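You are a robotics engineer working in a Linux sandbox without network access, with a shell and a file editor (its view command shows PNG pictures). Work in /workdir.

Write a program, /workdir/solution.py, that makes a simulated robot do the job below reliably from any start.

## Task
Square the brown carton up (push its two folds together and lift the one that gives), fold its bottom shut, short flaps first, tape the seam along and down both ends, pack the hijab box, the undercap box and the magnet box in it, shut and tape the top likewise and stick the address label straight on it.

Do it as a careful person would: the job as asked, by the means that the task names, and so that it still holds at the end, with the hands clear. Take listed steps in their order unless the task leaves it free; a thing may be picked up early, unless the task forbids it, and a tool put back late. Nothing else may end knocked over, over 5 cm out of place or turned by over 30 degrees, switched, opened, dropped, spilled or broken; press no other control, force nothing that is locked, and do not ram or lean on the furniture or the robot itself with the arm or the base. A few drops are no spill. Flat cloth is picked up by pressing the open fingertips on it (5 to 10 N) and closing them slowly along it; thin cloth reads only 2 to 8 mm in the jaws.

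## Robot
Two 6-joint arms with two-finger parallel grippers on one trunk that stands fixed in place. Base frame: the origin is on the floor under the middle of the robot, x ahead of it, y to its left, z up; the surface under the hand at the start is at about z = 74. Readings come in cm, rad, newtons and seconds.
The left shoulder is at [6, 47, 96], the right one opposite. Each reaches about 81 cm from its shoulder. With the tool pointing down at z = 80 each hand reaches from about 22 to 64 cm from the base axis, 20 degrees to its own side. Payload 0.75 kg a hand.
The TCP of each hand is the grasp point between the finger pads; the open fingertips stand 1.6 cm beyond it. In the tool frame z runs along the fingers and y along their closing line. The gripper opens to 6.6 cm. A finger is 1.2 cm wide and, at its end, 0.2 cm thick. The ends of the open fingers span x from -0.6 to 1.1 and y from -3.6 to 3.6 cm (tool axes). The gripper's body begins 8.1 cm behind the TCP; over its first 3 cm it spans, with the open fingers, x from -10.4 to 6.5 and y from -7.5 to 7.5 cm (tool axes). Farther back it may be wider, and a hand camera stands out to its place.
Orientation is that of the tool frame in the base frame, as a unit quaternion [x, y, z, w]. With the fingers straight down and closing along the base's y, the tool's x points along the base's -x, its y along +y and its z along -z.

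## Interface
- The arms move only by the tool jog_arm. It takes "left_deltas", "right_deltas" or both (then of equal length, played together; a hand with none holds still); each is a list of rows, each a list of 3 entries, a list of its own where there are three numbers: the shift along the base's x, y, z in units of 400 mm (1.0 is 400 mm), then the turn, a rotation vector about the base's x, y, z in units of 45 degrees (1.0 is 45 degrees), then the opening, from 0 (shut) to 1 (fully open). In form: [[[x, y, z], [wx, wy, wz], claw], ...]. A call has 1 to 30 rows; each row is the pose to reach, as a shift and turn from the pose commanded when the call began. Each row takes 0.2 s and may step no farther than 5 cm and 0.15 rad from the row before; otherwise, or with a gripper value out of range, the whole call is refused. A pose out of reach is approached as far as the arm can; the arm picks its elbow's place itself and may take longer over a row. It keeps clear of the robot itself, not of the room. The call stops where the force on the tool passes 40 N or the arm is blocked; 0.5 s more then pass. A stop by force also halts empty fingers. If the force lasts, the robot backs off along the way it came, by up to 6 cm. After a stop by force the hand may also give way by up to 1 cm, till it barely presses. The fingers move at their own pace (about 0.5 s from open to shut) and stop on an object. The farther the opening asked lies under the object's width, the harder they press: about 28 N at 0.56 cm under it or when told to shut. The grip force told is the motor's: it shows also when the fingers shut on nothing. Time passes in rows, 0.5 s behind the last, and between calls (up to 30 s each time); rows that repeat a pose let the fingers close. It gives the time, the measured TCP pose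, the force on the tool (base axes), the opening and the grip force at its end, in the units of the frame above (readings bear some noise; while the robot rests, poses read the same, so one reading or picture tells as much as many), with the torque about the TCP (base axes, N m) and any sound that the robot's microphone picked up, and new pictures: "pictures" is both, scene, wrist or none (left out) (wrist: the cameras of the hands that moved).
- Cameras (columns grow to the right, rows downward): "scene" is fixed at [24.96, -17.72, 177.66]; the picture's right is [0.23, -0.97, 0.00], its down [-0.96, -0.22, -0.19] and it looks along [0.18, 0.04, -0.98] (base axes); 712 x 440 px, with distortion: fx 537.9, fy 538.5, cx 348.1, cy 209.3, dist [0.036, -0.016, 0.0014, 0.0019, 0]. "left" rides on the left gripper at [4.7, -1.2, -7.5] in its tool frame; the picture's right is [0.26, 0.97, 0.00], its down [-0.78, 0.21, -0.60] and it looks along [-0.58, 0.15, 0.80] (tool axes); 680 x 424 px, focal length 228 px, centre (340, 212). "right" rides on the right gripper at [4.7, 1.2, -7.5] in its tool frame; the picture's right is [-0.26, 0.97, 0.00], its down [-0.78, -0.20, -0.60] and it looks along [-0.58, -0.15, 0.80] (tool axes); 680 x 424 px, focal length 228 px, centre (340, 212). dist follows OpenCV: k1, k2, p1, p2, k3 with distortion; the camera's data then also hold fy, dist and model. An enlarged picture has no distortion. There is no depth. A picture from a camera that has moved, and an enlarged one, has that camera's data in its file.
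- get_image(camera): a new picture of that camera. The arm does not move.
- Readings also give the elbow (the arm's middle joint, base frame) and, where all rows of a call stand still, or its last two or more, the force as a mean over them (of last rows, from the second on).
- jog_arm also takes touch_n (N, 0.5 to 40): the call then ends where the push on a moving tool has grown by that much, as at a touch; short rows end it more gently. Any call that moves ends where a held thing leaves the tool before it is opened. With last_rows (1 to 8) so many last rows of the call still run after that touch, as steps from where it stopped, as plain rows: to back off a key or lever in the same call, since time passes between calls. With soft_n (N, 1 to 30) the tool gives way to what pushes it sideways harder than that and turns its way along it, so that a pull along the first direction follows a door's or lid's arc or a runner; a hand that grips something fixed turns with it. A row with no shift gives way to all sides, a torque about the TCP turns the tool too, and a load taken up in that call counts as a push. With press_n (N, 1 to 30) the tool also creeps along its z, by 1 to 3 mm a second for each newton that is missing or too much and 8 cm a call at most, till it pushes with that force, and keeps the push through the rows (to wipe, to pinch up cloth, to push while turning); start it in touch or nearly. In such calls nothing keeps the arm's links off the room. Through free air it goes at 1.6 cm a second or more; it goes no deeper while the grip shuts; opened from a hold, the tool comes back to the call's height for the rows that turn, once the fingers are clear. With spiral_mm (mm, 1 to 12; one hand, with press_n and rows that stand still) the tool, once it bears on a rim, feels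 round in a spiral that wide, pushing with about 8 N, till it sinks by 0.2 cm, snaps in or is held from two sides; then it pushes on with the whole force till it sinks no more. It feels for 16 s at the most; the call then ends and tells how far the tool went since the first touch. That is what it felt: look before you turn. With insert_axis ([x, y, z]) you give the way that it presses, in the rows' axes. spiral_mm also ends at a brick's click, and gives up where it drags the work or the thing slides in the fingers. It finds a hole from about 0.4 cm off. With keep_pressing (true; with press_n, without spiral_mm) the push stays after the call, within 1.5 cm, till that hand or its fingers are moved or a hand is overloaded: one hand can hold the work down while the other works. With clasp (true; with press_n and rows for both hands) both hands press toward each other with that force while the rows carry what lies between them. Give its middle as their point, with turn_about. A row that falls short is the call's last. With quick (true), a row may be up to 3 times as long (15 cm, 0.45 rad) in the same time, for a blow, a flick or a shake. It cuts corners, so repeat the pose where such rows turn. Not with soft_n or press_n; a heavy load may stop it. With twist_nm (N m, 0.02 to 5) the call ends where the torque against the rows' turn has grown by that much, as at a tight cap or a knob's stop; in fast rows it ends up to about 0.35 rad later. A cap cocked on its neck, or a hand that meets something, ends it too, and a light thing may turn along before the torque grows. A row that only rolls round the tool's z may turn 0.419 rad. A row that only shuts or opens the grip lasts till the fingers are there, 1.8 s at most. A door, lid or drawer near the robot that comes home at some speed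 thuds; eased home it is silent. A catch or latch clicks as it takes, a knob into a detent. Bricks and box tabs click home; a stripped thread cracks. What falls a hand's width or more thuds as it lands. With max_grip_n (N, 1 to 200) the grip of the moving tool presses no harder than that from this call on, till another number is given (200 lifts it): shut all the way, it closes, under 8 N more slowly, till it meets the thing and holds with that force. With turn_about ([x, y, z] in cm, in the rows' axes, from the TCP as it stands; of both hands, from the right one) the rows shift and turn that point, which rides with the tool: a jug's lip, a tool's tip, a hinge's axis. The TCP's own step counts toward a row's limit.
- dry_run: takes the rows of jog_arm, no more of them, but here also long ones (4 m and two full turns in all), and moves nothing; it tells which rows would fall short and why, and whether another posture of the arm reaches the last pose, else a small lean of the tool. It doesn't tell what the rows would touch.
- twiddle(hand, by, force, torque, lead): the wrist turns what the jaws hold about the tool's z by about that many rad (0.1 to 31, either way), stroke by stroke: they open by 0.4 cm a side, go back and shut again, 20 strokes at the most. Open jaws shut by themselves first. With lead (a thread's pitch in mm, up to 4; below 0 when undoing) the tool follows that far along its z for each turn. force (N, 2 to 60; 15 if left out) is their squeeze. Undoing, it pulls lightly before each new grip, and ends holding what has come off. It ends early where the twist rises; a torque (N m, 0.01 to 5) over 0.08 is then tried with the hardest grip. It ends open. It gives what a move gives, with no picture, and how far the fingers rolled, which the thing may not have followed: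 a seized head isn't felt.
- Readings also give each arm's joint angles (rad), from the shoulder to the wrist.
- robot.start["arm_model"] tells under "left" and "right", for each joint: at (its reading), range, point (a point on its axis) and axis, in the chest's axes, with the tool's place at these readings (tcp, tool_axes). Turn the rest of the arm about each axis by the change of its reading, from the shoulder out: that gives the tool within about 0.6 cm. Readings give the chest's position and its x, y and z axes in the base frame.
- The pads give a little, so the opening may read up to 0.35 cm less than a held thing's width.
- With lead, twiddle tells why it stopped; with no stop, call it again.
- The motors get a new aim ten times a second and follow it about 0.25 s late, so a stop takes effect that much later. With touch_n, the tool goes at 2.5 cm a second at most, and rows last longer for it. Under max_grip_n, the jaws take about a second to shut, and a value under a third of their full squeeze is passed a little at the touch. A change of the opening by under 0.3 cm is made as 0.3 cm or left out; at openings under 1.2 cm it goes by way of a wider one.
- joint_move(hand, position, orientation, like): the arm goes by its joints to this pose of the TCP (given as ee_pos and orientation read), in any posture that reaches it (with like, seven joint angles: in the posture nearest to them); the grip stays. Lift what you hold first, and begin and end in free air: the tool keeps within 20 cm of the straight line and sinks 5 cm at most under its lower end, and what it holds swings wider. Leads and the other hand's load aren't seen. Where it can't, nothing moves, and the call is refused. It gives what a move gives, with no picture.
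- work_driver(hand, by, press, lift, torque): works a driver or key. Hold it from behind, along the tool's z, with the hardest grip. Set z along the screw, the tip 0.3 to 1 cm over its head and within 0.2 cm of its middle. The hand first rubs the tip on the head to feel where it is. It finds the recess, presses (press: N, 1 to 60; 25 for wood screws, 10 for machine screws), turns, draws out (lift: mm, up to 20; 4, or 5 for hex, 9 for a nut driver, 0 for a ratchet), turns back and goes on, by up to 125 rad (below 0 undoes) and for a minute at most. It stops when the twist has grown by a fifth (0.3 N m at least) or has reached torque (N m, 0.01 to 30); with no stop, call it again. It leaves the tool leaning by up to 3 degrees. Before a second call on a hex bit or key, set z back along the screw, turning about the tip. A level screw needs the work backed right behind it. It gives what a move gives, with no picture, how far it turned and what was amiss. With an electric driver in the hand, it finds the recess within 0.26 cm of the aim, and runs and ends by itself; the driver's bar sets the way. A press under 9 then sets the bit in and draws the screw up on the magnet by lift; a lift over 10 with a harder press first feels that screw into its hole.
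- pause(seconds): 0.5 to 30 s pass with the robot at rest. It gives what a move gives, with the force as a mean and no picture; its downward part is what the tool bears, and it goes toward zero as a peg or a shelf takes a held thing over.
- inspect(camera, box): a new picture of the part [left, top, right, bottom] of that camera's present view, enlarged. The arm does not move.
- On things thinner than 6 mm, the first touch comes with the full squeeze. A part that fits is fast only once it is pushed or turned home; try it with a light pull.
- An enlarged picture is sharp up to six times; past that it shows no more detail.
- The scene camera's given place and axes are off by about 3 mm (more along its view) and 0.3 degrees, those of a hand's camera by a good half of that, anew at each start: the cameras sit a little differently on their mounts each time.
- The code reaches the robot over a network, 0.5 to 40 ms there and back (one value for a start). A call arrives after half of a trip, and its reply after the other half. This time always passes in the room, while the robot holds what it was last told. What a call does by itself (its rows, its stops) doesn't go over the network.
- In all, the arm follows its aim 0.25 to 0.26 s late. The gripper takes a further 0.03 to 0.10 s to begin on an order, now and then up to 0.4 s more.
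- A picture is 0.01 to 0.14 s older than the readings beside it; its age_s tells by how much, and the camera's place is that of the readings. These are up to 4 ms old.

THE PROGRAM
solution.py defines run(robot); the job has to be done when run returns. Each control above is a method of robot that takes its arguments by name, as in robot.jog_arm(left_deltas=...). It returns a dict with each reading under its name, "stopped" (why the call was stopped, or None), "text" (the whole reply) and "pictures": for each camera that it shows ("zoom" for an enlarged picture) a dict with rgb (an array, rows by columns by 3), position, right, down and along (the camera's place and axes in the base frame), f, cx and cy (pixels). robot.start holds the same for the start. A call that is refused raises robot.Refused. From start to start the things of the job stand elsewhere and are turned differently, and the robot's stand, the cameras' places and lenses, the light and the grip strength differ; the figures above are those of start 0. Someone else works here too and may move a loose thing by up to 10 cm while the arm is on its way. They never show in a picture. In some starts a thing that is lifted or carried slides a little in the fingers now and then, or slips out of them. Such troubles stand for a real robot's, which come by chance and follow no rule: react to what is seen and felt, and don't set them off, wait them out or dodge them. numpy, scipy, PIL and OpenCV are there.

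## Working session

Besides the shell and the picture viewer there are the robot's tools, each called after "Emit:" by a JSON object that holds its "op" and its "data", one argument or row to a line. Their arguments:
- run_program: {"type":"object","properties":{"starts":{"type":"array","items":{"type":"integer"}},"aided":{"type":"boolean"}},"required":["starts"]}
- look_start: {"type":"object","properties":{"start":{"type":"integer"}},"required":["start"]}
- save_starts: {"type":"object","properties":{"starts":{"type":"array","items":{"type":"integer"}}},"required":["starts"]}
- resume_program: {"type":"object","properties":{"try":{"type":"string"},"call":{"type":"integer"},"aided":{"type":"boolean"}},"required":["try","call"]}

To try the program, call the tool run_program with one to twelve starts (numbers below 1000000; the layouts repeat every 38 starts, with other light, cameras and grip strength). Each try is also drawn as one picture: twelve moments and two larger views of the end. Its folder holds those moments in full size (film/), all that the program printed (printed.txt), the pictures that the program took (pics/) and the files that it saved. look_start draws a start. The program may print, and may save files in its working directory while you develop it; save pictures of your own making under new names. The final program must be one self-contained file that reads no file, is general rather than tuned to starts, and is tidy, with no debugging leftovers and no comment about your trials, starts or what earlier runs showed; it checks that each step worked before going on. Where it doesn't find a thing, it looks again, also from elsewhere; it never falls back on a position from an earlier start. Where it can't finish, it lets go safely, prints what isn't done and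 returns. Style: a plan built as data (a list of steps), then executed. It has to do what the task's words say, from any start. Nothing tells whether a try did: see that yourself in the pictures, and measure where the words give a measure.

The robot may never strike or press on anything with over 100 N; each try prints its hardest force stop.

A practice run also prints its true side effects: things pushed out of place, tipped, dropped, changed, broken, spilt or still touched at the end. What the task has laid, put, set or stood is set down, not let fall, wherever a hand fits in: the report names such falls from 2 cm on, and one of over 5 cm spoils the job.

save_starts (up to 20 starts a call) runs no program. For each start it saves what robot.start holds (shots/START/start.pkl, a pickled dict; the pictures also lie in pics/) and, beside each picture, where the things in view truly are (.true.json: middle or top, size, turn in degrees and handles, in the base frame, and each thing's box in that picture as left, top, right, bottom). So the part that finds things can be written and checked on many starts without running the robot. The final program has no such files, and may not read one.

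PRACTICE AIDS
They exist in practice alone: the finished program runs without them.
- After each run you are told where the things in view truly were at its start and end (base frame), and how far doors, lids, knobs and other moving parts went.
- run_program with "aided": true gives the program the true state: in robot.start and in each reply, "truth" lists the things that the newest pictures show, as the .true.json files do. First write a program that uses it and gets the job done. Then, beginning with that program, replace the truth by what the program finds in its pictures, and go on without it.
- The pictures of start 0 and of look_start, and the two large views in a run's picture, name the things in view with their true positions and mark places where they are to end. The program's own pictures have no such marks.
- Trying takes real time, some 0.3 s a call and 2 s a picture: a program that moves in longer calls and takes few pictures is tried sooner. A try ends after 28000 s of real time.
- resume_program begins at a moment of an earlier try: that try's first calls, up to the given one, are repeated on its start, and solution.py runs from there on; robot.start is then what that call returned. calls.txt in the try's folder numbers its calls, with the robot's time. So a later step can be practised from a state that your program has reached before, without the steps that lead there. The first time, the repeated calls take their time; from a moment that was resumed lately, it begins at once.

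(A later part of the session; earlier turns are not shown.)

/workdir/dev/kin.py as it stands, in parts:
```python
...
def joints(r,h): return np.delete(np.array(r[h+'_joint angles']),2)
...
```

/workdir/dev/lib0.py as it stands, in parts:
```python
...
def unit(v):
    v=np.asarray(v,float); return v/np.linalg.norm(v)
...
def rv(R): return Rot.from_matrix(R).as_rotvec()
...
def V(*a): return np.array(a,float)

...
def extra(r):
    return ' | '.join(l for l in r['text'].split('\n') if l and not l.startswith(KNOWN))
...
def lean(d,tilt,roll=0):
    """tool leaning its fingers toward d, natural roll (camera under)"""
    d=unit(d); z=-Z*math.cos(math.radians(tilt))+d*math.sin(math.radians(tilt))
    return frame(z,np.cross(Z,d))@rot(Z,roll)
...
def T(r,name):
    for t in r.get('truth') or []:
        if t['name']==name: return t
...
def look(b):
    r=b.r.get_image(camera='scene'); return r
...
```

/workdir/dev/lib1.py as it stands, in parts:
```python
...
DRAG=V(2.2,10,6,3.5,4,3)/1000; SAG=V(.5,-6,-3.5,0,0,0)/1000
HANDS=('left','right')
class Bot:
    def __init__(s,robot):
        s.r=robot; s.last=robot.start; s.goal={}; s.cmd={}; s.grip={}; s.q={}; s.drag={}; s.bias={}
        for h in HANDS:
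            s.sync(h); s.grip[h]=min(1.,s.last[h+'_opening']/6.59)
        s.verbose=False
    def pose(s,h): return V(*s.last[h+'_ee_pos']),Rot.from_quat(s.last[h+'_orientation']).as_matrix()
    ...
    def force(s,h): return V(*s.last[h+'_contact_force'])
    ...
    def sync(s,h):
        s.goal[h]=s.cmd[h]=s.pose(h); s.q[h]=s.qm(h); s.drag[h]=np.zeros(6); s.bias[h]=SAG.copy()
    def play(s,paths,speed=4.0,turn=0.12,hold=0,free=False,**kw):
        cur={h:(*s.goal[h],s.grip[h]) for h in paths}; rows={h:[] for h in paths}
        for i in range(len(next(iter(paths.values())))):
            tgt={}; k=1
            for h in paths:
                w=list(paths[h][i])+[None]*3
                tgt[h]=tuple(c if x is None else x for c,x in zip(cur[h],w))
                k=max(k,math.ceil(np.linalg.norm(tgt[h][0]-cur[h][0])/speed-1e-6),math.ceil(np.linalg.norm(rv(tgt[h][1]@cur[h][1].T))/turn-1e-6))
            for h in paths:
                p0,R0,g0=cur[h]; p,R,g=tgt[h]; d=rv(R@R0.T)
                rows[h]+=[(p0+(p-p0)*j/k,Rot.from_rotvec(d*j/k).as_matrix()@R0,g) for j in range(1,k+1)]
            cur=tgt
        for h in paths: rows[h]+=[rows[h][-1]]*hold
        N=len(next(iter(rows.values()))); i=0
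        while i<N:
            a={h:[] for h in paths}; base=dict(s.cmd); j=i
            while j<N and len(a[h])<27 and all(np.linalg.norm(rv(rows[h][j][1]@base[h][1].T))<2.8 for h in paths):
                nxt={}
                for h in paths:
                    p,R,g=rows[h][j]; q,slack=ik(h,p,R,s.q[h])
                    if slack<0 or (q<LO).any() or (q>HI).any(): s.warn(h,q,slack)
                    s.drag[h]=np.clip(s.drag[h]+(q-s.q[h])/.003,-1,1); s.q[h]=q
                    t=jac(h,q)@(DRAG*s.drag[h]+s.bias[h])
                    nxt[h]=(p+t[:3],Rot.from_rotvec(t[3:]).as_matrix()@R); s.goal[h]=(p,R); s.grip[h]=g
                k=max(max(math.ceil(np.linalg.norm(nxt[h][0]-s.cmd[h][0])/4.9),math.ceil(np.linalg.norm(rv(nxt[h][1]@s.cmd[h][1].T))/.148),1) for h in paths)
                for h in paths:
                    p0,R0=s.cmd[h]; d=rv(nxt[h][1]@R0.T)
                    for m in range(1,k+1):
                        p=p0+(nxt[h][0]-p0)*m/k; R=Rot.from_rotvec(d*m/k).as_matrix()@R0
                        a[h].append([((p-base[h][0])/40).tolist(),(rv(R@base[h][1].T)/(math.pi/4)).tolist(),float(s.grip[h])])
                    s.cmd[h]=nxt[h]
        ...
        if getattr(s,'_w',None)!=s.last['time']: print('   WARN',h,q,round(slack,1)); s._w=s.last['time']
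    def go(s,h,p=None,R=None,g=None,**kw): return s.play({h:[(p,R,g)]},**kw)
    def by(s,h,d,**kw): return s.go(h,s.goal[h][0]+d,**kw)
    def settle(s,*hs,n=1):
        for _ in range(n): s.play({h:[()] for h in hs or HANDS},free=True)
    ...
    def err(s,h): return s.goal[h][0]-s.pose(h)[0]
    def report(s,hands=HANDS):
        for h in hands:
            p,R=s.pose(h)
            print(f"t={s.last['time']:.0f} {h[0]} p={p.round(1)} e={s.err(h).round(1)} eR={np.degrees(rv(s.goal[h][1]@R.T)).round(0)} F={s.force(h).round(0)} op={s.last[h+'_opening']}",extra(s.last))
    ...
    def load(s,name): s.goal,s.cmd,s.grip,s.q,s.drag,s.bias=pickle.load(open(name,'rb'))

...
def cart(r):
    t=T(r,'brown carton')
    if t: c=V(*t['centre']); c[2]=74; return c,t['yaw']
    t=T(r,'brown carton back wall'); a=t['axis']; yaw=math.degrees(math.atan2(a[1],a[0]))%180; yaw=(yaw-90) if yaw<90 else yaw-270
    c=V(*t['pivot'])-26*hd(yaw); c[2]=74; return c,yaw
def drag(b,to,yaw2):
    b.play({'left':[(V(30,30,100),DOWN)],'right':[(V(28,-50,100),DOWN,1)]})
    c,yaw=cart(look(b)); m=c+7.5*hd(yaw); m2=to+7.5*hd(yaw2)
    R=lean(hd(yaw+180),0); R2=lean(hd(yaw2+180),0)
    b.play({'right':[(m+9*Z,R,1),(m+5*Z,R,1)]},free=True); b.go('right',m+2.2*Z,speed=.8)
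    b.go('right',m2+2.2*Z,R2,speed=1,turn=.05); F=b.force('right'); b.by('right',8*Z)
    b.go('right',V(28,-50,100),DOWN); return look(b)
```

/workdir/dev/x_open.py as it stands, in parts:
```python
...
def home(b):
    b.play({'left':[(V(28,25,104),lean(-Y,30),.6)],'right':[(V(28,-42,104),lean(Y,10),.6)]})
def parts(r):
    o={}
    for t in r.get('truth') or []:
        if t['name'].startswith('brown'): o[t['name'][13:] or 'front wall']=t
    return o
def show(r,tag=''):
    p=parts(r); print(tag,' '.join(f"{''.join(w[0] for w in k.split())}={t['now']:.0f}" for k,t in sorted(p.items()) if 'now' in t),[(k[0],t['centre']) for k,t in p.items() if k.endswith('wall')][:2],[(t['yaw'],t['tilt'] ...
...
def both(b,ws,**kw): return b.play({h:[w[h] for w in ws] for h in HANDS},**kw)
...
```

```bash
cd /workdir; cat dev/x_open.py; cat dev/kin.py; cat solution.py; cat dev/mont.py
```

```text
from lib1 import *
def rep(b,tag):
      r=look(b); t=T(r,'brown carton')
      print(tag,f"a={wall_angle(r)} t{t and t['tilt']} c={t and t['centre']} F{b.force('right').round(0)} e={b.err('right').round(1)}"); return r
def square(b,tops=(135,)):
  r=drag(b,V(41,-13,74),-90)
  for rh in[.88,.8,.96,.88]:
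    c,yaw=cart(r); u=hd(yaw); n=np.cross(Z,u); A=c-11*u-1*n; C=c+26*u-1*n
    RL=lean(u,36,-90); RR=lean(-u,20,90); a=A-1*u-low(RL,0); cc=C+1.2*u-low(RR,.6)
    b.play({'left':[(a+7*Z,RL,0),(a+1.5*Z,RL,0)],'right':[(cc+7*Z,RR,.6),(cc+1.5*Z,RR,.6)]},free=True)
    b.settle()
    b.play({h:[(b.goal[h][0]-2.1*Z,None,None)] for h in HANDS},speed=.6)
    pL=b.pose('left')[0]; pR=b.pose('right')[0]
    b.play({'left':[(pL-.3*Z,)],'right':[(pR+rh*Z,)]},speed=.7)
    for k in range(3): b.by('right',-.65*u); b.exact('right')
    b.by('right',-1.8*u,speed=.7)
    rep(b,'push'); C0=b.pose('right')[0]; B=C0-15*u-.52*Z
    arc=lambda th,pre: B+(15-pre)*(u*math.cos(math.radians(th))+Z*math.sin(math.radians(th)))
    b.go('right',arc(14,1.8),speed=.6)
    b.go('right',arc(14,0)-4*u,speed=.6); r=rep(b,'ramp')
    if wall_angle(r)>5: break
    b.play({'left':[(pL+.5*Z,),(pL-1*u+8*Z,)],'right':[(pR+1*Z,),(pR+1*u+8*Z,)]},speed=1.5); r=look(b)
  b.play({'right':[(arc(th,pre)-.5*u,) for th,pre in((25,2.8),(40,2.2),(60,1.4),(75,1.3),(86,1.3))]},speed=1.2)
  b.play({'left':[(b.goal['left'][0]-2*u+1*Z,),(b.goal['left'][0]-14*u+14*Z,)]})
  b.play({'right':[(arc(t,1.3),) for t in range(95,134,4)]+[(arc(134,1.2),)]},speed=1.5); rep(b,134)
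  b.last=b.r.pause(seconds=30); rep(b,'held')
  b.play({'right':[(arc(t,0),) for t in range(130,89,-10)]+[(arc(85,-1.5),),(arc(80,-6),)]},speed=1.5)
  rep(b,'free'); b.last=b.r.pause(seconds=20)
  home(b); return rep(b,'free')
def home(b):
    b.play({'left':[(V(28,25,104),lean(-Y,30),.6)],'right':[(V(28,-42,104),lean(Y,10),.6)]})
def parts(r):
    o={}
    for t in r.get('truth') or []:
        if t['name'].startswith('brown'): o[t['name'][13:] or 'front wall']=t
    return o
def show(r,tag=''):
    p=parts(r); print(tag,' '.join(f"{''.join(w[0] for w in k.split())}={t['now']:.0f}" for k,t in sorted(p.items()) if 'now' in t),[(k[0],t['centre']) for k,t in p.items() if k.endswith('wall')][:2],[(t['yaw'],t['tilt']) for k,t in p.items() if k=='front wall'])
def clasp(m,u,ph,pre,t0=25,off=0):
    """both hands' poses round the middle m"""
    o={}
    for h,d in(('left',u),('right',-u)):
        R=rot(-u,ph)@lean(d,90-t0*math.cos(math.radians(ph))); o[h]=(m-(11.35-pre)*d-1.6*R[:,2],R,1)
    return o
def both(b,ws,**kw): return b.play({h:[w[h] for w in ws] for h in HANDS},**kw)
def standup(b,r,to):
    c,yaw=cart(r); u=hd(yaw); m=c+7.85*Z
    both(b,[clasp(m+14*Z,u,0,-6),clasp(m,u,0,-2)],free=True); b.settle()
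    both(b,[clasp(m,u,0,1.8)],speed=1); b.report()
    hi=V(*to[:2],74+16.3)
    both(b,[clasp(m+8*Z,u,0,1.8),clasp(hi,-Y,0,1.8)],speed=2); show(look(b),'lift')
    both(b,[clasp(hi,-Y,ph,1.8) for ph in range(10,91,10)]); show(look(b),'turned'); b.report()
    lo=V(*to[:2],74+12.5)
    both(b,[clasp(lo,-Y,90,1.8)],speed=1); b.report()
    both(b,[clasp(lo,-Y,90,-3)],speed=1.5); show(look(b),'let go')
    both(b,[clasp(lo+14*Z,-Y,0,-8)])
import math, numpy as np
SH={'left':np.array([6,47,96.]),'right':np.array([6,-47,96.])}
SG={'left':-1,'right':1}
L1=math.hypot(30,6); A1=math.atan2(6,30); L2=30.0; L3=20.0
LO=np.array([-3.05,-1.81,0.035,-3.05,-1.83,-3.05]); HI=np.array([3.05,1.22,3.10,3.05,2.19,3.05])
def Rz(a): c,s=math.cos(a),math.sin(a); return np.array([[c,-s,0],[s,c,0],[0,0,1]])
def Ry(a): c,s=math.cos(a),math.sin(a); return np.array([[c,0,s],[0,1,0],[-s,0,c]])
def ik(h,p,R,near=None):
    w=np.asarray(p)-L3*R[:,2]-SH[h]; a=math.atan2(w[1],w[0]); r=math.hypot(w[0],w[1]); d=math.hypot(r,w[2])
    slack=L1+L2-d; d=min(d,L1+L2-1e-6)
    el=math.acos((d*d-L1*L1-L2*L2)/(2*L1*L2))
    q2=math.atan2(r,w[2])-math.atan2(L2*math.sin(el),L1+L2*math.cos(el))-A1; q4=el+A1
    M=(Rz(a)@Ry(q2+q4)).T@R; b=math.acos(np.clip(M[2,2],-1,1)); q5=math.atan2(M[1,2],M[0,2]); q7=math.atan2(M[2,1],-M[2,0])
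    s=SG[h]; wrap=lambda x:(x+math.pi)%(2*math.pi)-math.pi
    sols=[np.array([s*a,q2,q4,s*q5,b,s*q7]),np.array([s*a,q2,q4,s*wrap(q5+math.pi),-b,s*wrap(q7+math.pi)])]
    if near is None: return sols[0],slack
    for q in sols:
        for i in(3,5): q[i]=near[i]+wrap(q[i]-near[i])
    return min(sols,key=lambda q:np.abs(q-near).sum()),slack
def joints(r,h): return np.delete(np.array(r[h+'_joint angles']),2)
def links(h,q):
    R1=Rz(SG[h]*q[0]); e=SH[h]+R1@Ry(q[1])@[6,0,30]; return e,e+R1@Ry(q[1]+q[2])@[0,0,30]
def fk(h,q):
    s=SG[h]; R1=Rz(s*q[0]); e=SH[h]+R1@Ry(q[1])@[6,0,30]; R3=R1@Ry(q[1]+q[2]); w=e+R3@[0,0,30]
    R=R3@Rz(s*q[3])@Ry(q[4])@Rz(s*q[5]); return w+L3*R[:,2],R
def jac(h,q):
    """6x6 geometric jacobian at the TCP (cm, rad)"""
    s=SG[h]; R1=Rz(s*q[0]); e=SH[h]+R1@Ry(q[1])@[6,0,30]; R3=R1@Ry(q[1]+q[2]); w=e+R3@[0,0,30]
    R4=R3@Rz(s*q[3]); R5=R4@Ry(q[4]); p=w+L3*R5[:,2]
    ax=[s*R1[:,2],R1[:,1],R1[:,1],s*R3[:,2],R4[:,1],s*R5[:,2]]; at=[SH[h],SH[h],e,w,w,w]
    return np.array([np.r_[np.cross(a,p-o),a] for a,o in zip(ax,at)]).T
import sys; sys.path.insert(0,'/workdir/dev')
from x_open import *
def run(robot):
    robot.start.update(robot.pause(seconds=.5))
    b=Bot(robot); r=look(b); c,yaw=cart(r); u=hd(yaw); m=c+7.85*Z
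    both(b,[clasp(m+14*Z,u,0,-6),clasp(m,u,0,-2)],free=True); b.settle()
    for pre in(0,.6,1.2,1.8):
        both(b,[clasp(m,u,0,pre)],speed=1); show(look(b),pre)
    b.report()
    for k in range(1,6):
        both(b,[clasp(m+k*Z,u,0,1.8)],speed=1); show(look(b),k); print(b.err('left'),b.err('right'),extra(b.last))
#!/usr/bin/env python3
"""mont.py RUN [cols] [scale] [pattern|a:b ...] -> v/a.png"""
import sys,glob,os
from PIL import Image, ImageDraw
run=sys.argv[1]
ds=sorted(glob.glob('/workdir/runs/*'))
d=ds[-1] if run=='last' else [x for x in ds if os.path.basename(x).startswith(run)][0]
cols=int(sys.argv[2]) if len(sys.argv)>2 else 3
sc=float(sys.argv[3]) if len(sys.argv)>3 else 1
fs=[f for f in sorted(glob.glob(d+'/pics/*.png')) if not os.path.basename(f).startswith('000')]
if len(sys.argv)>4:
    o=[]
    for a in sys.argv[4:]:
        if ':' in a: o+=fs[slice(*[int(x) if x else None for x in a.split(':')])]
        elif a.lstrip('-').isdigit(): o.append(fs[int(a)])
        else: o+=sorted(glob.glob(d+'/'+a))
    fs=o
w,h=int(712*sc),int(443*sc)
W=Image.new('RGB',(w*cols,h*((len(fs)+cols-1)//cols)))
for i,f in enumerate(fs):
    im=Image.open(f).convert('RGB'); k=min(w/im.width,h/im.height); im=im.resize((int(im.width*k),int(im.height*k)),Image.LANCZOS)
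    ImageDraw.Draw(im).text((3,3),os.path.basename(f),fill=(255,255,0)); W.paste(im,((i%cols)*w,(i//cols)*h))
W.save('/workdir/v/a.png'); print(d,len(fs))
```

View /workdir/start0/pics/000_scene.png

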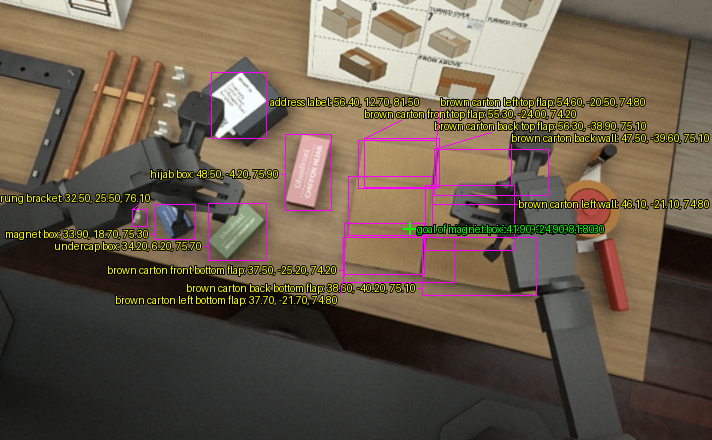

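```bash
cd /workdir; ls runs/030_start22 runs/030_start22/*; cat runs/030_start22/printed.txt; cat shots/22/pics/*scene*.true.json | python3 -c "
import json,sys
d=json.load(sys.stdin)
for t in d['things']: print(t)
"
```

```text
runs/030_start22/calls.txt
runs/030_start22/film.png
runs/030_start22/printed.txt
runs/030_start22/solution.py

runs/030_start22:
calls.txt
film
film.png
pics
printed.txt
solution.py

runs/030_start22/film:
00_0s.png
01_14s.png
02_20s.png
03_31s.png
04_89s.png
05_94s.png
06_98s.png
07_100s.png
08_101s.png
09_103s.png
10_104s.png
11_105s.png

runs/030_start22/pics:
039_scene.json
039_scene.png
041_scene.json
041_scene.png
045_scene.json
045_scene.png
047_scene.json
047_scene.png
049_scene.json
049_scene.png
051_scene.json
051_scene.png
053_scene.json
053_scene.png
055_scene.json
055_scene.png
057_scene.json
057_scene.png
059_scene.json
059_scene.png
061_scene.json
061_scene.png
0 bbf=0 btf=0 bw=90 ftf=0 lbf=-0 ltf=-0 lw=90 rbf=0 rtf=0 rw=90 [('f', [41.6, -12.4, 74.2]), ('r', [41.8, -23.5, 81.9])] [(-89.0, 0)]
0.6 bbf=0 btf=0 bw=90 ftf=0 lbf=-0 ltf=-0 lw=90 rbf=0 rtf=0 rw=90 [('f', [41.6, -12.3, 74.2]), ('r', [41.9, -23.5, 81.9])] [(-89.0, 0)]
1.2 bbf=0 btf=0 bw=91 ftf=0 lbf=-0 ltf=-0 lw=89 rbf=0 rtf=0 rw=89 [('f', [41.6, -12.3, 74.2]), ('r', [41.7, -23.6, 81.9])] [(-89.0, 0)]
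1.8 bbf=0 btf=0 bw=91 ftf=0 lbf=-0 ltf=-0 lw=89 rbf=0 rtf=0 rw=89 [('f', [41.5, -12.2, 74.2]), ('r', [41.5, -23.6, 81.9])] [(-90.0, 0)]
t=101 l p=[43.   0.1 82. ] e=[-1.5 -1.5  0.6] eR=[-1.  0. -2.] F=[-10.  17.   6.] op=6.58 
t=101 r p=[ 42.7 -25.2  82.2] e=[-0.9  1.8  0.3] eR=[1. 0. 2.] F=[ -8. -12.   6.] op=6.59 
1 bbf=0 btf=0 bw=91 ftf=0 lbf=-0 ltf=-0 lw=89 rbf=0 rtf=0 rw=89 [('f', [41.6, -12.2, 74.2]), ('r', [41.5, -23.5, 81.9])] [(-90.0, 0)]
[-1.53 -1.67  1.24] [-0.9   1.74  0.54] 
2 bbf=0 btf=0 bw=91 ftf=0 lbf=-0 ltf=-0 lw=89 rbf=0 rtf=0 rw=89 [('f', [41.6, -12.2, 74.2]), ('r', [41.5, -23.4, 81.9])] [(-90.0, 0)]
[-1.73 -1.66  1.11] [-1.02  1.71  0.47] 
3 bbf=0 btf=0 bw=91 ftf=0 lbf=-0 ltf=-0 lw=89 rbf=0 rtf=0 rw=89 [('f', [41.6, -12.2, 74.2]), ('r', [41.5, -23.4, 81.9])] [(-90.0, 0)]
[-1.78 -1.65  1.05] [-0.89  1.73  0.45] 
4 bbf=0 btf=0 bw=91 ftf=0 lbf=-0 ltf=-0 lw=89 rbf=0 rtf=0 rw=89 [('f', [41.6, -12.2, 74.2]), ('r', [41.6, -23.4, 81.9])] [(-90.0, 0)]
[-1.78 -1.63  1.2 ] [-0.82  1.73  0.42] 
5 bbf=0 btf=0 bw=91 ftf=0 lbf=-0 ltf=-0 lw=89 rbf=0 rtf=0 rw=89 [('f', [41.6, -12.2, 74.2]), ('l', [41.6, -1.1, 81.9])] [(-90.0, 0)]
[-1.83 -1.62  1.26] [-0.95  1.72  0.29] 
{'name': 'brown carton', 'centre': [38.6, -7.2, 74.2], 'size': [22.0, 10.1, 0.4], 'yaw': -85.0, 'tilt': 0, 'foot_top_z': [74.0, 74.3]}
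{'name': 'hijab box', 'centre': [48.9, 30.0, 75.9], 'size': [13.5, 5.5, 3.8], 'yaw': -92.0, 'tilt': 0, 'foot_top_z': [74.0, 77.8], 'box': [175, 220, 251, 267]}
{'name': 'brown carton inside', 'top': [34.2, -7.5, 81.8], 'size': [20.8, 13.8], 'yaw': -85.0}
{'name': 'undercap box', 'centre': [47.6, 11.6, 75.7], 'size': [10.0, 5.0, 3.4], 'yaw': 17.0, 'tilt': 0, 'foot_top_z': [74.0, 77.4], 'box': [275, 188, 327, 245]}
{'name': 'magnet box', 'centre': [34.1, 22.8, 75.3], 'size': [6.5, 4.5, 2.6], 'yaw': -104.0, 'tilt': 0, 'foot_top_z': [74.0, 76.6], 'box': [255, 288, 294, 318]}
{'name': 'address label', 'centre': [60.0, 24.3, 81.5], 'size': [7.6, 11.4, 0.0], 'yaw': -60.0, 'tilt': 0, 'foot_top_z': [81.4, 81.6], 'box': [176, 146, 248, 211]}
{'name': 'rung bracket', 'centre': [38.3, 40.5, 76.1], 'size': [1.6, 2.6, 4.2], 'yaw': -90.0, 'tilt': 0, 'foot_top_z': [74.0, 78.2], 'box': [169, 312, 188, 329]}
{'name': 'brown carton left bottom flap', 'centre': [29.9, -4.4, 74.8], 'handles': [[27.1, -7.0, 74.9]], 'moves': 'turns', 'axis': [0.08, -1.0, 0.03], 'pivot': [33.7, -4.1, 74.8], 'now': 0.0, 'shut_open': [90.0, 0.0], 'box': [370, 234, 453, 303]}
{'name': 'brown carton front bottom flap', 'centre': [29.8, -7.9, 74.2], 'handles': [[26.5, -4.6, 74.2]], 'moves': 'turns', 'axis': [-0.08, 1.0, 0.0], 'pivot': [33.6, -7.6, 74.2], 'now': 0.0, 'shut_open': [90.0, 0.0], 'box': [374, 234, 457, 304]}
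{'name': 'rung bracket', 'centre': [44.1, 40.5, 76.1], 'size': [1.6, 2.6, 4.2], 'yaw': -86.0, 'tilt': 0, 'foot_top_z': [74.0, 78.2]}
{'name': 'brown carton left wall', 'centre': [38.4, -3.7, 74.8], 'moves': 'turns', 'axis': [-1.0, -0.08, 0.0], 'pivot': [39.0, -11.1, 74.9], 'now': 2.0, 'shut_open': [90.0, 0.0], 'box': [346, 192, 432, 268]}
{'name': 'rung bracket', 'centre': [32.5, 40.5, 76.1], 'size': [1.6, 2.6, 4.2], 'yaw': -94.0, 'tilt': 0, 'foot_top_z': [74.0, 78.2], 'box': [179, 341, 198, 359]}
{'name': 'rung bracket', 'centre': [49.9, 40.5, 76.1], 'size': [1.6, 2.6, 4.2], 'yaw': -94.0, 'tilt': 0, 'foot_top_z': [74.0, 78.2]}
{'name': 'brown carton back bottom flap', 'centre': [31.0, -22.8, 75.1], 'handles': [[28.3, -26.6, 75.1]], 'moves': 'turns', 'axis': [0.08, -1.0, 0.0], 'pivot': [34.8, -22.5, 75.1], 'now': 0.0, 'shut_open': [90.0, 0.0], 'box': [438, 198, 541, 267]}
{'name': 'brown carton back wall', 'centre': [39.9, -22.1, 75.1], 'moves': 'turns', 'axis': [-1.0, -0.08, 0.0], 'pivot': [40.8, -33.1, 74.9], 'now': 178.0, 'shut_open': [90.0, 0.0], 'box': [410, 140, 507, 235]}
{'name': 'rung', 'centre': [46.5, 45.7, 75.9], 'size': [34.4, 1.8, 1.8], 'yaw': 0.0, 'tilt': 0, 'foot_top_z': [75.0, 76.8], 'box': [106, 210, 173, 380]}
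```

```bash
cd /workdir; cat > solution.py <<'E'
import sys; sys.path.insert(0,'/workdir/dev')
from x_open import *
def cl(m,u,pre,t0,g):
    o={}
    for h,d in(('left',u),('right',-u)):
        R=lean(d,90-t0); o[h]=(m-(11.35-pre)*d-1.6*R[:,2],R,g)
    return o
def zc(b):
    p=parts(look(b)); return [(k[0],t['centre'],t.get('now')) for k,t in p.items() if k.endswith('wall')][:2]
def run(robot):
    robot.start.update(robot.pause(seconds=.5))
    b=Bot(robot); r=look(b); c,yaw=cart(r); u=hd(yaw); m=c+8.5*Z
    both(b,[cl(m+14*Z,u,-6,10,1),cl(m,u,-2,10,1)],free=True); b.settle()
    for t0,g,pre in((5,1,1.8),(5,0,1.8),(5,1,3),(25,1,3),(45,1,2)):
        both(b,[cl(m,u,-2,t0,g)],free=True)
        both(b,[cl(m,u,pre,t0,g)],speed=1)
        both(b,[cl(m+3*Z,u,pre,t0,g)],speed=1); print(t0,g,pre,zc(b),b.err('left').round(1),b.err('right').round(1),b.force('left'),b.force('right'),extra(b.last))
        both(b,[cl(m,u,pre,t0,g),cl(m,u,-2,t0,g)],speed=1)
E
```

```text
(no output)
```

Emit:
{"op": "resume_program", "data": {
  "try": "029_start22",
  "call": 31,
  "aided": true
}}

```text
start 22: the program ran to its end; ended at 127 s after 29 calls; force stops 0; side effects: none; picture: runs/031_start22/film.png
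truly, at the start (base frame, cm): brown carton middle [38.6, -7.2, 74.2], turned -85.0 degrees; hijab box middle [48.9, 30.0, 75.9], turned -92.0 degrees; brown carton inside top [34.2, -7.5, 81.8], turned -85.0 degrees; undercap box middle [47.6, 11.6, 75.7], turned 17.0 degrees; magnet box middle [34.1, 22.8, 75.3], turned -104.0 degrees; address label middle [60.0, 24.3, 81.5], turned -60.0 degrees; rung bracket middle [38.3, 40.5, 76.1], turned -90.0 degrees; brown carton left bottom flap middle [29.9, -4.4, 74.8], turned to 0.0 degrees (shut 90.0, open 0.0); brown carton front bottom flap middle [29.8, -7.9, 74.2], turned to 0.0 degrees (shut 90.0, open 0.0); rung bracket middle [44.1, 40.5, 76.1], turned -86.0 degrees; brown carton left wall middle [38.4, -3.7, 74.8], turned to 2.0 degrees (shut 90.0, open 0.0); rung bracket middle [32.5, 40.5, 76.1], turned -94.0 degrees; rung bracket middle [49.9, 40.5, 76.1], turned -94.0 degrees; brown carton back bottom flap middle [31.0, -22.8, 75.1], turned to 0.0 degrees (shut 90.0, open 0.0); brown carton back wall middle [39.9, -22.1, 75.1], turned to 178.0 degrees (shut 90.0, open 0.0); rung middle [46.5, 45.7, 75.9], turned 0.0 degrees
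truly, at the end (base frame, cm): brown carton middle [43.1, -5.7, 74.2], turned -87.0 degrees; hijab box middle [48.9, 30.0, 75.9], turned -92.0 degrees; undercap box middle [47.6, 11.6, 75.7], turned 16.0 degrees; magnet box middle [34.1, 22.8, 75.3], turned -104.0 degrees; address label middle [60.0, 24.3, 81.5], turned -60.0 degrees; brown carton left wall middle [42.6, 1.5, 80.8], turned to 58.1 degrees (shut 90.0, open 0.0); brown carton right wall middle [43.9, -20.8, 80.6], turned to 58.1 degrees (shut 90.0, open 0.0); brown carton left bottom flap middle [34.1, 1.0, 80.8], turned to -0.0 degrees (shut 90.0, open 0.0); brown carton right bottom flap middle [35.5, -21.2, 80.7], turned to 1.4 degrees (shut 90.0, open 0.0); brown carton left top flap middle [51.1, 2.0, 80.8], turned to -0.0 degrees (shut 90.0, open 0.0); brown carton right top flap middle [52.4, -20.3, 80.6], turned to 0.0 degrees (shut 90.0, open 0.0); brown carton back wall middle [43.5, -13.6, 87.3], turned to 121.9 degrees (shut 90.0, open 0.0); brown carton back bottom flap middle [34.6, -14.1, 87.3], turned to -0.4 degrees (shut 90.0, open 0.0); brown carton front bottom flap middle [34.2, -6.2, 74.2], turned to 0.5 degrees (shut 90.0, open 0.0); brown carton front top flap middle [51.9, -5.2, 74.2], turned to 0.2 degrees (shut 90.0, open 0.0); brown carton back top flap middle [52.4, -13.1, 87.3], turned to 0.0 degrees (shut 90.0, open 0.0)
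truly, parts that move: brown carton left bottom flap turns from 90 (shut) to 0 (open) degrees: 0 at the start, 0 to 0 on the way, -0 at the end; brown carton front bottom flap turns from 90 (shut) to 0 (open) degrees: 0 at the start, 0 to 0.5 on the way, 0.5 at the end; brown carton left wall turns from 90 (shut) to 0 (open) degrees: 2 at the start, 2 to 92.5 on the way, 58.1 at the end; brown carton back bottom flap turns from 90 (shut) to 0 (open) degrees: 0 at the start, -0.4 to 0 on the way, -0.4 at the end; brown carton back wall turns from 90 (shut) to 0 (open) degrees: 178 at the start, 87.5 to 178 on the way, 121.9 at the end; brown carton right bottom flap turns from 90 (shut) to 0 (open) degrees: 0 at the start, 0 to 4.2 on the way, 1.4 at the end; brown carton right wall turns from 90 (shut) to 0 (open) degrees: 92.5 at the start, 42.5 to 92.5 on the way, 58.1 at the end; brown carton right top flap turns from 90 (shut) to 0 (open) degrees: 0 at the start, 0 to 0 on the way, 0 at the end
5 1 1.8 [('f', [42.8, -11.9, 76.5], None), ('r', [42.6, -23.4, 84.5], 86.6)] [-1.7 -1.4  1. ] [-0.8  1.3  0.4] [  9.7   0.8 -12.7] [  9.4  -6.3 -10.7] 
5 0 1.8 [('f', [43.4, -11.6, 76.6], None), ('r', [42.9, -23.1, 84.7], 85.1)] [-1.6 -1.   0.7] [-0.8  1.1  0.4] [ 10.6  -2.1 -12.2] [  8.6  -3.2 -11. ] 
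5 1 3 [('f', [44.9, -11.8, 76.3], None), ('r', [44.1, -23.4, 84.5], 83.5)] [-2.8 -2.6  1.1] [-1.8  2.6  0.3] [ 10.4   4.3 -13.6] [  9.8 -13.  -10.6] 
25 1 3 [('f', [43.0, -9.0, 78.6], None), ('r', [43.5, -22.1, 90.1], 43.3)] [-0.3 -0.1  0.3] [-0.   0.1  0. ] [11.7 -8.5 -7.4] [ 9.9  1.  -9. ] 
45 1 2 [('f', [43.9, -6.9, 75.0], None), ('l', [43.6, 0.9, 81.6], 61.4)] [-2.  -2.   0.9] [-0.8  1.9  0.3] [ 2.   7.4 -9.4] [-0.7 -8.6 -8.3]
```

```bash
cd /workdir; cat > solution.py <<'E'
import sys; sys.path.insert(0,'/workdir/dev')
from x_open import *
LOG=[]
def rec(b):
    for h in HANDS: LOG.append((h,b.cmd[h],b.pose(h),joints(b.last,h),b.force(h),V(*b.last[h+'_moment'])))
    pickle.dump(LOG,open('log.pkl','wb'))
def cl(m,u,ph,pre,t0=3):
    o={}
    for h,d in(('left',u),('right',-u)):
        R=rot(-u,ph)@lean(d,90-t0*math.cos(math.radians(ph))); o[h]=(m-(11.35-pre)*d-1.6*R[:,2],R,1)
    return o
def run(robot):
    robot.start.update(robot.pause(seconds=.5))
    b=Bot(robot); r=look(b); c,yaw=cart(r); u=hd(yaw); m=c+8.3*Z
    def mv(ws,**kw): both(b,ws,**kw); rec(b)
    mv([cl(m+14*Z,u,0,-6),cl(m,u,0,-2)],free=True); b.settle(); rec(b)
    for pre in(0,.6,1.2,1.6): mv([cl(m,u,0,pre)],speed=1)
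    hi=V(40,-10,74+17)
    mv([cl(m+8*Z,u,0,1.6),cl(hi,-Y,0,1.6)],speed=2); show(look(b),'lift')
    for p0 in(0,30,60): mv([cl(hi,-Y,ph,1.6) for ph in range(p0+10,p0+31,10)])
    show(look(b),'turned'); b.report()
    lo=V(40,-10,74+12.9)
    mv([cl(lo,-Y,90,1.6)],speed=1); b.report()
    for pre in(.8,0,-3): mv([cl(lo,-Y,90,pre)],speed=1.5)
    show(look(b),'let go')
    mv([cl(lo+14*Z,-Y,0,-8)]); home(b); r=look(b)
    for k,t in parts(r).items(): print(k,t['centre'],t.get('pivot'),t.get('axis'))
E
```

```text
(no output)
```

Emit:
{"op": "resume_program", "data": {
  "try": "029_start22",
  "call": 31,
  "aided": true
}}

```text
start 22: the program crashed; ended at 118 s after 22 calls; force stops 0; side effects: none; picture: runs/032_start22/film.png
truly, at the start (base frame, cm): brown carton middle [38.6, -7.2, 74.2], turned -85.0 degrees; hijab box middle [48.9, 30.0, 75.9], turned -92.0 degrees; brown carton inside top [34.2, -7.5, 81.8], turned -85.0 degrees; undercap box middle [47.6, 11.6, 75.7], turned 17.0 degrees; magnet box middle [34.1, 22.8, 75.3], turned -104.0 degrees; address label middle [60.0, 24.3, 81.5], turned -60.0 degrees; rung bracket middle [38.3, 40.5, 76.1], turned -90.0 degrees; brown carton left bottom flap middle [29.9, -4.4, 74.8], turned to 0.0 degrees (shut 90.0, open 0.0); brown carton front bottom flap middle [29.8, -7.9, 74.2], turned to 0.0 degrees (shut 90.0, open 0.0); rung bracket middle [44.1, 40.5, 76.1], turned -86.0 degrees; brown carton left wall middle [38.4, -3.7, 74.8], turned to 2.0 degrees (shut 90.0, open 0.0); rung bracket middle [32.5, 40.5, 76.1], turned -94.0 degrees; rung bracket middle [49.9, 40.5, 76.1], turned -94.0 degrees; brown carton back bottom flap middle [31.0, -22.8, 75.1], turned to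 0.0 degrees (shut 90.0, open 0.0); brown carton back wall middle [39.9, -22.1, 75.1], turned to 178.0 degrees (shut 90.0, open 0.0); rung middle [46.5, 45.7, 75.9], turned 0.0 degrees
truly, at the end (base frame, cm): brown carton middle [32.7, -9.3, 86.6], turned -93.0 degrees; hijab box middle [48.9, 30.0, 75.9], turned -92.0 degrees; brown carton inside top [40.4, -9.7, 91.1], turned -93.0 degrees; undercap box middle [47.6, 11.6, 75.7], turned 17.0 degrees; magnet box middle [34.1, 22.8, 75.3], turned -104.0 degrees; address label middle [60.0, 24.3, 81.5], turned -60.0 degrees; brown carton right bottom flap middle [39.8, -20.7, 95.1], turned to 0.0 degrees (shut 90.0, open 0.0); brown carton left bottom flap middle [41.0, 1.6, 95.1], turned to -0.0 degrees (shut 90.0, open 0.0); brown carton right wall middle [39.8, -20.7, 86.6], turned to 91.4 degrees (shut 90.0, open 0.0); brown carton left wall middle [41.0, 1.6, 86.6], turned to 91.4 degrees (shut 90.0, open 0.0); rung bracket middle [32.5, 40.5, 76.1], turned -94.0 degrees; brown carton front bottom flap middle [32.7, -9.3, 95.5], turned to 0.1 degrees (shut 90.0, open 0.0); brown carton right top flap middle [39.8, -20.7, 78.2], turned to 0.0 degrees (shut 90.0, open 0.0); rung bracket middle [44.1, 40.5, 76.1], turned -86.0 degrees; brown carton left top flap middle [41.0, 1.5, 78.2], turned to 1.4 degrees (shut 90.0, open 0.0); brown carton back bottom flap middle [48.1, -9.8, 95.5], turned to 0.0 degrees (shut 90.0, open 0.0)
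truly, parts that move: brown carton left bottom flap turns from 90 (shut) to 0 (open) degrees: 0 at the start, 0 to 0 on the way, -0 at the end; brown carton front bottom flap turns from 90 (shut) to 0 (open) degrees: 0 at the start, 0 to 0.1 on the way, 0.1 at the end; brown carton left wall turns from 90 (shut) to 0 (open) degrees: 2 at the start, 2 to 94.4 on the way, 91.4 at the end; brown carton back bottom flap turns from 90 (shut) to 0 (open) degrees: 0 at the start, 0 to 0 on the way, 0 at the end; brown carton back wall turns from 90 (shut) to 0 (open) degrees: 178 at the start, 85.6 to 178 on the way, 88.6 at the end; brown carton right bottom flap turns from 90 (shut) to 0 (open) degrees: 0 at the start, 0 to 0 on the way, 0 at the end; brown carton right wall turns from 90 (shut) to 0 (open) degrees: 92.5 at the start, 87.3 to 94.4 on the way, 91.4 at the end; brown carton right top flap turns from 90 (shut) to 0 (open) degrees: 0 at the start, 0 to 0 on the way, 0 at the end
lift bbf=0 btf=0 bw=93 ftf=0 lbf=-0 ltf=-0 lw=87 rbf=0 rtf=0 rw=87 [('f', [41.4, -9.6, 82.5]), ('r', [41.0, -21.0, 90.4])] [(-92.0, 1)]
turned bbf=0 btf=0 bw=86 ftf=0 lbf=-0 ltf=2 lw=94 rbf=0 rtf=0 rw=94 [('f', [33.8, -9.5, 92.9]), ('r', [40.4, -20.8, 92.5])] [(-95.0, 90)]
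t=108 l p=[41.6  2.4 90.5] e=[-1.6 -1.1  0.5] eR=[-2. -0. -2.] F=[ 6.  3. -3.] op=6.59 
t=108 r p=[ 40.7 -22.2  90.8] e=[-0.7  0.8  0.2] eR=[ 0. -0.  1.] F=[ 4. -6. -3.] op=6.59 
t=110 l p=[41.5  2.4 86.6] e=[-1.5 -1.   0.3] eR=[-3. -0. -1.] F=[-7. 12.  6.] op=6.59 
t=110 r p=[ 40.7 -22.2  86.9] e=[-0.7  0.8 -0. ] eR=[ 0. -0.  1.] F=[ -8. -10.   7.] op=6.59 
let go bbf=0 btf=0 bw=89 fbf=0 lbf=-0 ltf=1 lw=91 rbf=0 rtf=0 rw=91 [('f', [32.7, -9.3, 86.6]), ('l', [41.0, 1.6, 86.6])] [(-93.0, 90)]
front wall [32.7, -9.3, 86.6] None None
Traceback (most recent call last):
  File "solution.py", line 27, in run
    for k,t in parts(r).items(): print(k,t['centre'],t.get('pivot'),t.get('axis'))
                                         ~^^^^^^^^^^
KeyError: 'centre'
```

```bash
cd /workdir; cat > dev/st.py <<'E'
import sys; sys.path.insert(0,'/workdir/dev')
from lib1 import *
L=pickle.load(open(sys.argv[1],'rb'))
D=[];Tq=[]
for h,cmd,pose,qj,F,M in L:
    qc=ik(h,*cmd,qj)[0]; qm=ik(h,*pose,qj)[0]
    J=jac(h,qm); tau=J[:3].T@F/100+J[3:].T@M
    D.append(qc-qm);Tq.append(tau)
D=np.array(D);Tq=np.array(Tq)
for i in range(6):
    A=np.c_[D[:,i],np.ones(len(D))]; k=np.linalg.lstsq(A,Tq[:,i],rcond=None)[0]
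    print(i,k.round(2),'res',np.std(A@k-Tq[:,i]).round(3),'range',D[:,i].min().round(3),D[:,i].max().round(3),Tq[:,i].min().round(2),Tq[:,i].max().round(2))
for (h,*_),d,t in zip(L,D,Tq): print(h[0],(d*1000).round(0),t.round(2))
E
python3 dev/st.py runs/032_start22/log.pkl; cat runs/032_start22/calls.txt | tail -5
```

```text
0 [-53.61  -0.02] res 1.455 range -0.006 0.044 -4.89 1.63
1 [-198.2     1.96] res 1.271 range -0.021 0.026 -2.94 5.57
2 [-56.31  -0.89] res 0.712 range -0.046 -0.01 -1.18 3.04
3 [ 9.62 -0.32] res 0.726 range -0.026 0.017 -1.32 0.94
4 [-85.03   1.45] res 1.545 range -0.006 0.042 -3.09 2.49
5 [-0.13  0.  ] res 0.033 range -0.009 0.031 -0.06 0.07
l [  4.  16. -46. -20.  -0.  27.] [ 1.63 -2.87  0.25 -0.66  1.59 -0.  ]
r [ 11.  20. -41.   5.   1.   7.] [ 1.55 -1.28  1.91 -1.32  2.11  0.02]
l [  5.  12. -39. -20.  -4.  27.] [ 1.02 -1.98  0.87 -0.68  1.92  0.01]
r [ 10.  20. -42.  -2.   7.  11.] [ 1.27 -1.33  1.48 -1.1   1.97 -0.05]
l [ -0.  14. -43. -24.  -4.  31.] [ 1.33 -2.56  0.57 -0.76  2.06 -0.03]
r [  7.  17. -36.   4.   9.   9.] [ 1.3  -1.41  1.45 -1.04  1.99  0.03]
l [  7.  14. -40. -22.  -4.  23.] [ 1.07 -2.94  0.6  -0.8   2.35 -0.02]
r [ 14.  15. -37.   2.   9.   9.] [ 0.31 -1.26  1.46 -1.17  1.84  0.01]
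l [ 24.  15. -43. -19.  -6.  23.] [-0.45 -2.57  1.39 -0.88  2.38  0.01]
r [ 31.  16. -37.   6.   7.  10.] [-1.08 -1.38  1.06 -0.99  1.76  0.02]
l [ 35.  14. -42. -21.  -6.  23.] [-1.07 -2.83  1.45 -0.85  2.49  0.01]
r [ 42.  16. -38.   3.   8.  12.] [-1.61 -1.48  1.14 -1.07  1.87 -0.02]
l [ 33. -21. -19. -26.  12.  21.] [-4.87  5.57  1.51  0.43 -3.09  0.05]
r [ 44.  -9. -18.   6.  10.   9.] [-4.89  3.56 -0.33  0.23 -2.41 -0.02]
l [ 30.  14. -36.  -9.  26.  11.] [-1.52  0.16  3.04 -1.05  0.82  0.06]
r [ 42.  17. -36.  -5.  20.  11.] [-1.01 -1.3   1.74 -0.88  1.24 -0.01]
l [ 31.  24. -29.   1.  31.   4.] [-1.93 -1.83  0.3   0.03  0.71 -0.02]
r [ 38.  12. -23.  11.  13.   5.] [-1.07 -1.1   1.09 -0.69  1.24 -0.06]
l [ 38.   9. -21.  11.  35.   7.] [-3.42  1.77  0.42  0.3  -1.29 -0.06]
r [ 35.   7. -14.  15.  13.   0.] [-2.78  0.9  -0.41  0.29 -0.66 -0.02]
l [ 38.  26. -36.  17.  42.  -8.] [-1.29 -1.78  1.74 -0.79  1.01 -0.05]
r [ 34.  22. -32.  12.  19.  -8.] [-1.47 -1.75  1.6  -1.08  1.55  0.04]
l [ 14.  -5. -16.   4.  37.  -8.] [-3.18  4.72  0.44  0.73 -3.04 -0.  ]
r [  8.  15. -19.   3.  19.  -2.] [-1.38 -0.   -0.87  0.72 -0.61  0.  ]
l [ -2.  -3. -16.   5.  33.  -9.] [-1.63  5.    0.38  0.54 -2.99  0.04]
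r [ -2.   8. -13.   5.  20.  -9.] [-1.26  0.61 -1.06  0.88 -1.18 -0.  ]
l [ -1.  -1. -18.   3.  31.  -6.] [-1.44  4.59  0.13  0.59 -2.9   0.02]
r [  2.  -1. -13.   7.  16.  -4.] [-1.22  0.91 -1.18  0.94 -1.46  0.02]
l [ -6. -12. -10. -18.  13.   4.] [-1.49  3.64 -0.29  0.48 -2.04  0.07]
r [ -2.  -7. -29.  -3.  13.  -4.] [-0.32  2.35  1.03 -0.71 -1.42 -0.01]
49 112.1 s jog_arm
50 112.2 s get_image
51 115.5 s jog_arm
52 118.5 s jog_arm
53 118.5 s get_image
```

View /workdir/runs/032_start22/film.png

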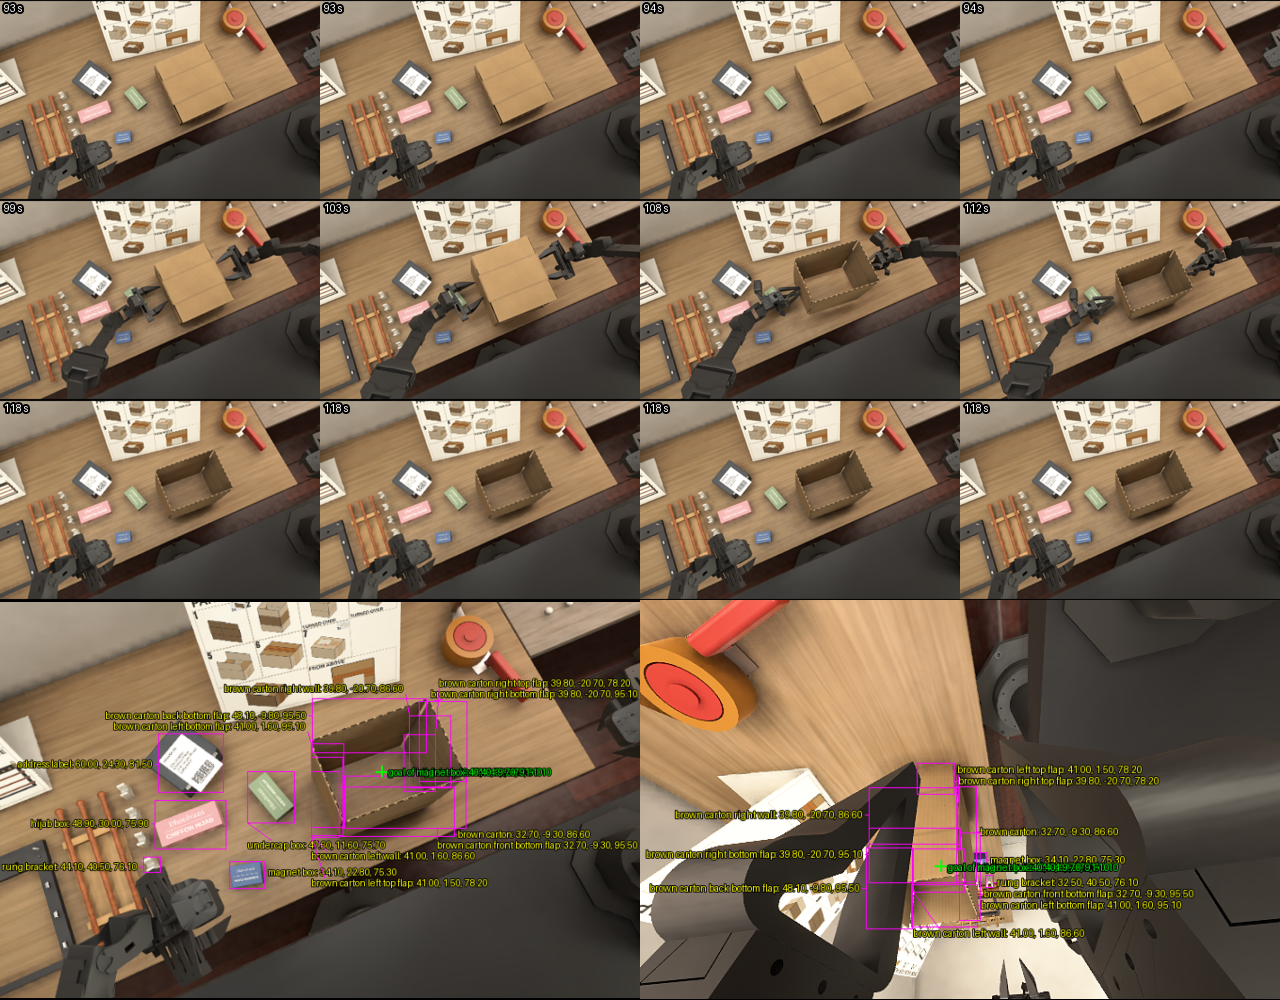

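```bash
cd /workdir; python3 - <<'E'
s=open('dev/lib1.py').read()
s=s.replace("HANDS=('left','right')","HANDS=('left','right'); STIFF=V(60,265,227,12,40,10)*100")
s=s.replace("s.drag={}; s.bias={}\n","s.drag={}; s.bias={}; s.push={}\n")
s=s.replace("s.bias[h]=SAG.copy()","s.bias[h]=SAG.copy(); s.push[h]=np.zeros(3)")
s=s.replace("cur={h:(*s.goal[h],s.grip[h]) for h in paths}","cur={h:(*s.goal[h],s.grip[h],s.push[h]) for h in paths}")
s=s.replace("w=list(paths[h][i])+[None]*3","w=list(paths[h][i])+[None]*4")
s=s.replace("math.ceil(np.linalg.norm(rv(tgt[h][1]@cur[h][1].T))/turn-1e-6))","math.ceil(np.linalg.norm(rv(tgt[h][1]@cur[h][1].T))/turn-1e-6),math.ceil(np.linalg.norm(tgt[h][3]-cur[h][3])/2.5))")
s=s.replace("p0,R0,g0=cur[h]; p,R,g=tgt[h]; d=rv(R@R0.T)","p0,R0,g0,f0=cur[h]; p,R,g,f=tgt[h]; d=rv(R@R0.T)")
s=s.replace("as_matrix()@R0,g) for j in range(1,k+1)]","as_matrix()@R0,g,f0+(f-f0)*j/k) for j in range(1,k+1)]")
s=s.replace("p,R,g=rows[h][j]; q,slack","p,R,g,f=rows[h][j]; s.push[h]=f; q,slack")
s=s.replace("t=jac(h,q)@(DRAG*s.drag[h]+s.bias[h])","J=jac(h,q); t=J@(DRAG*s.drag[h]+s.bias[h]+J[:3].T@f/STIFF)")
s=s.replace("def go(s,h,p=None,R=None,g=None,**kw): return s.play({h:[(p,R,g)]},**kw)","def go(s,h,p=None,R=None,g=None,f=None,**kw): return s.play({h:[(p,R,g,f)]},**kw)")
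open('dev/lib1.py','w').write(s)
E
cat > dev/x_flap.py <<'E'
from x_open import *
def sc(d): return math.sin(math.radians(d)),math.cos(math.radians(d))
def standing(r):
    """centre (z=74) and axis u (pointing right) of a standing carton"""
    p=parts(r); cs=[]; u=None
    for k,t in p.items():
        if k.endswith('flap') and 'axis' in t:
            a=V(*t['axis']); a[2]=0; a=unit(a)
            u=a if k.split()[0] in('front','back') else np.cross(a,Z)
            u=u*np.sign(-u[1]); break
    if 'inside' in p: c=V(*p['inside']['top'])
    else:
        for a,b_ in(('left','right'),('front','back')):
            l=[[V(*t['pivot']) for k,t in p.items() if k.startswith(s) and k.endswith('flap')] for s in(a,b_)]
            if l[0] and l[1]: c=(l[0][0]+l[1][0])/2
    c[2]=74; return c,u
def short(c,u,zh,th,r=5.3,clear=.3):
    o={}
    for h,d in(('left',u),('right',-u)):
        s,k=sc(th); tip=c+(zh-74)*Z-11.1*d+r*(s*d+k*Z)+clear*(-k*d+s*Z)
        R=lean(d,np.interp(th,[0,85,135,160],[50,42,18,12])); o[h]=(tip-1.6*R[:,2],R,0)
    return o
def up(w,d): return {h:(w[h][0]+d,)+tuple(w[h][1:]) for h in w}
E
cat > solution.py <<'E'
import sys; sys.path.insert(0,'/workdir/dev')
from x_flap import *
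def run(robot):
    robot.start.update(robot.pause(seconds=.5))
    b=Bot(robot); r=look(b); c,u=standing(r); print(c,u); zh=91.3
    both(b,[up(short(c,u,zh,-30),8*Z),short(c,u,zh,-25)],free=True)
    for a,e in((-10,40),(50,90)):
        both(b,[short(c,u,zh,t) for t in range(a,e+1,10)],speed=1.5); show(look(b),e)
    both(b,[short(c,u,zh,t) for t in range(80,9,-10)],speed=1.5); show(look(b),'back')
    both(b,[short(c,u,zh,t) for t in range(20,121,10)],speed=1.5); show(look(b),120); b.report()
    both(b,[short(c,u,zh,t) for t in (130,140)],speed=1.5); show(look(b),140); b.report()
    both(b,[short(c,u,zh,t) for t in range(130,49,-10)],speed=1.5); show(look(b),'back')
    for T_ in(10,30):
        both(b,[short(c,u,zh,t) for t in range(60,141,10)],speed=1.5); b.last=robot.pause(seconds=T_)
        both(b,[short(c,u,zh,t) for t in range(130,49,-10)],speed=1.5); show(look(b),'back %d'%T_)
    b.last=robot.pause(seconds=30); show(look(b),'later')
E
```

```text
(no output)
```

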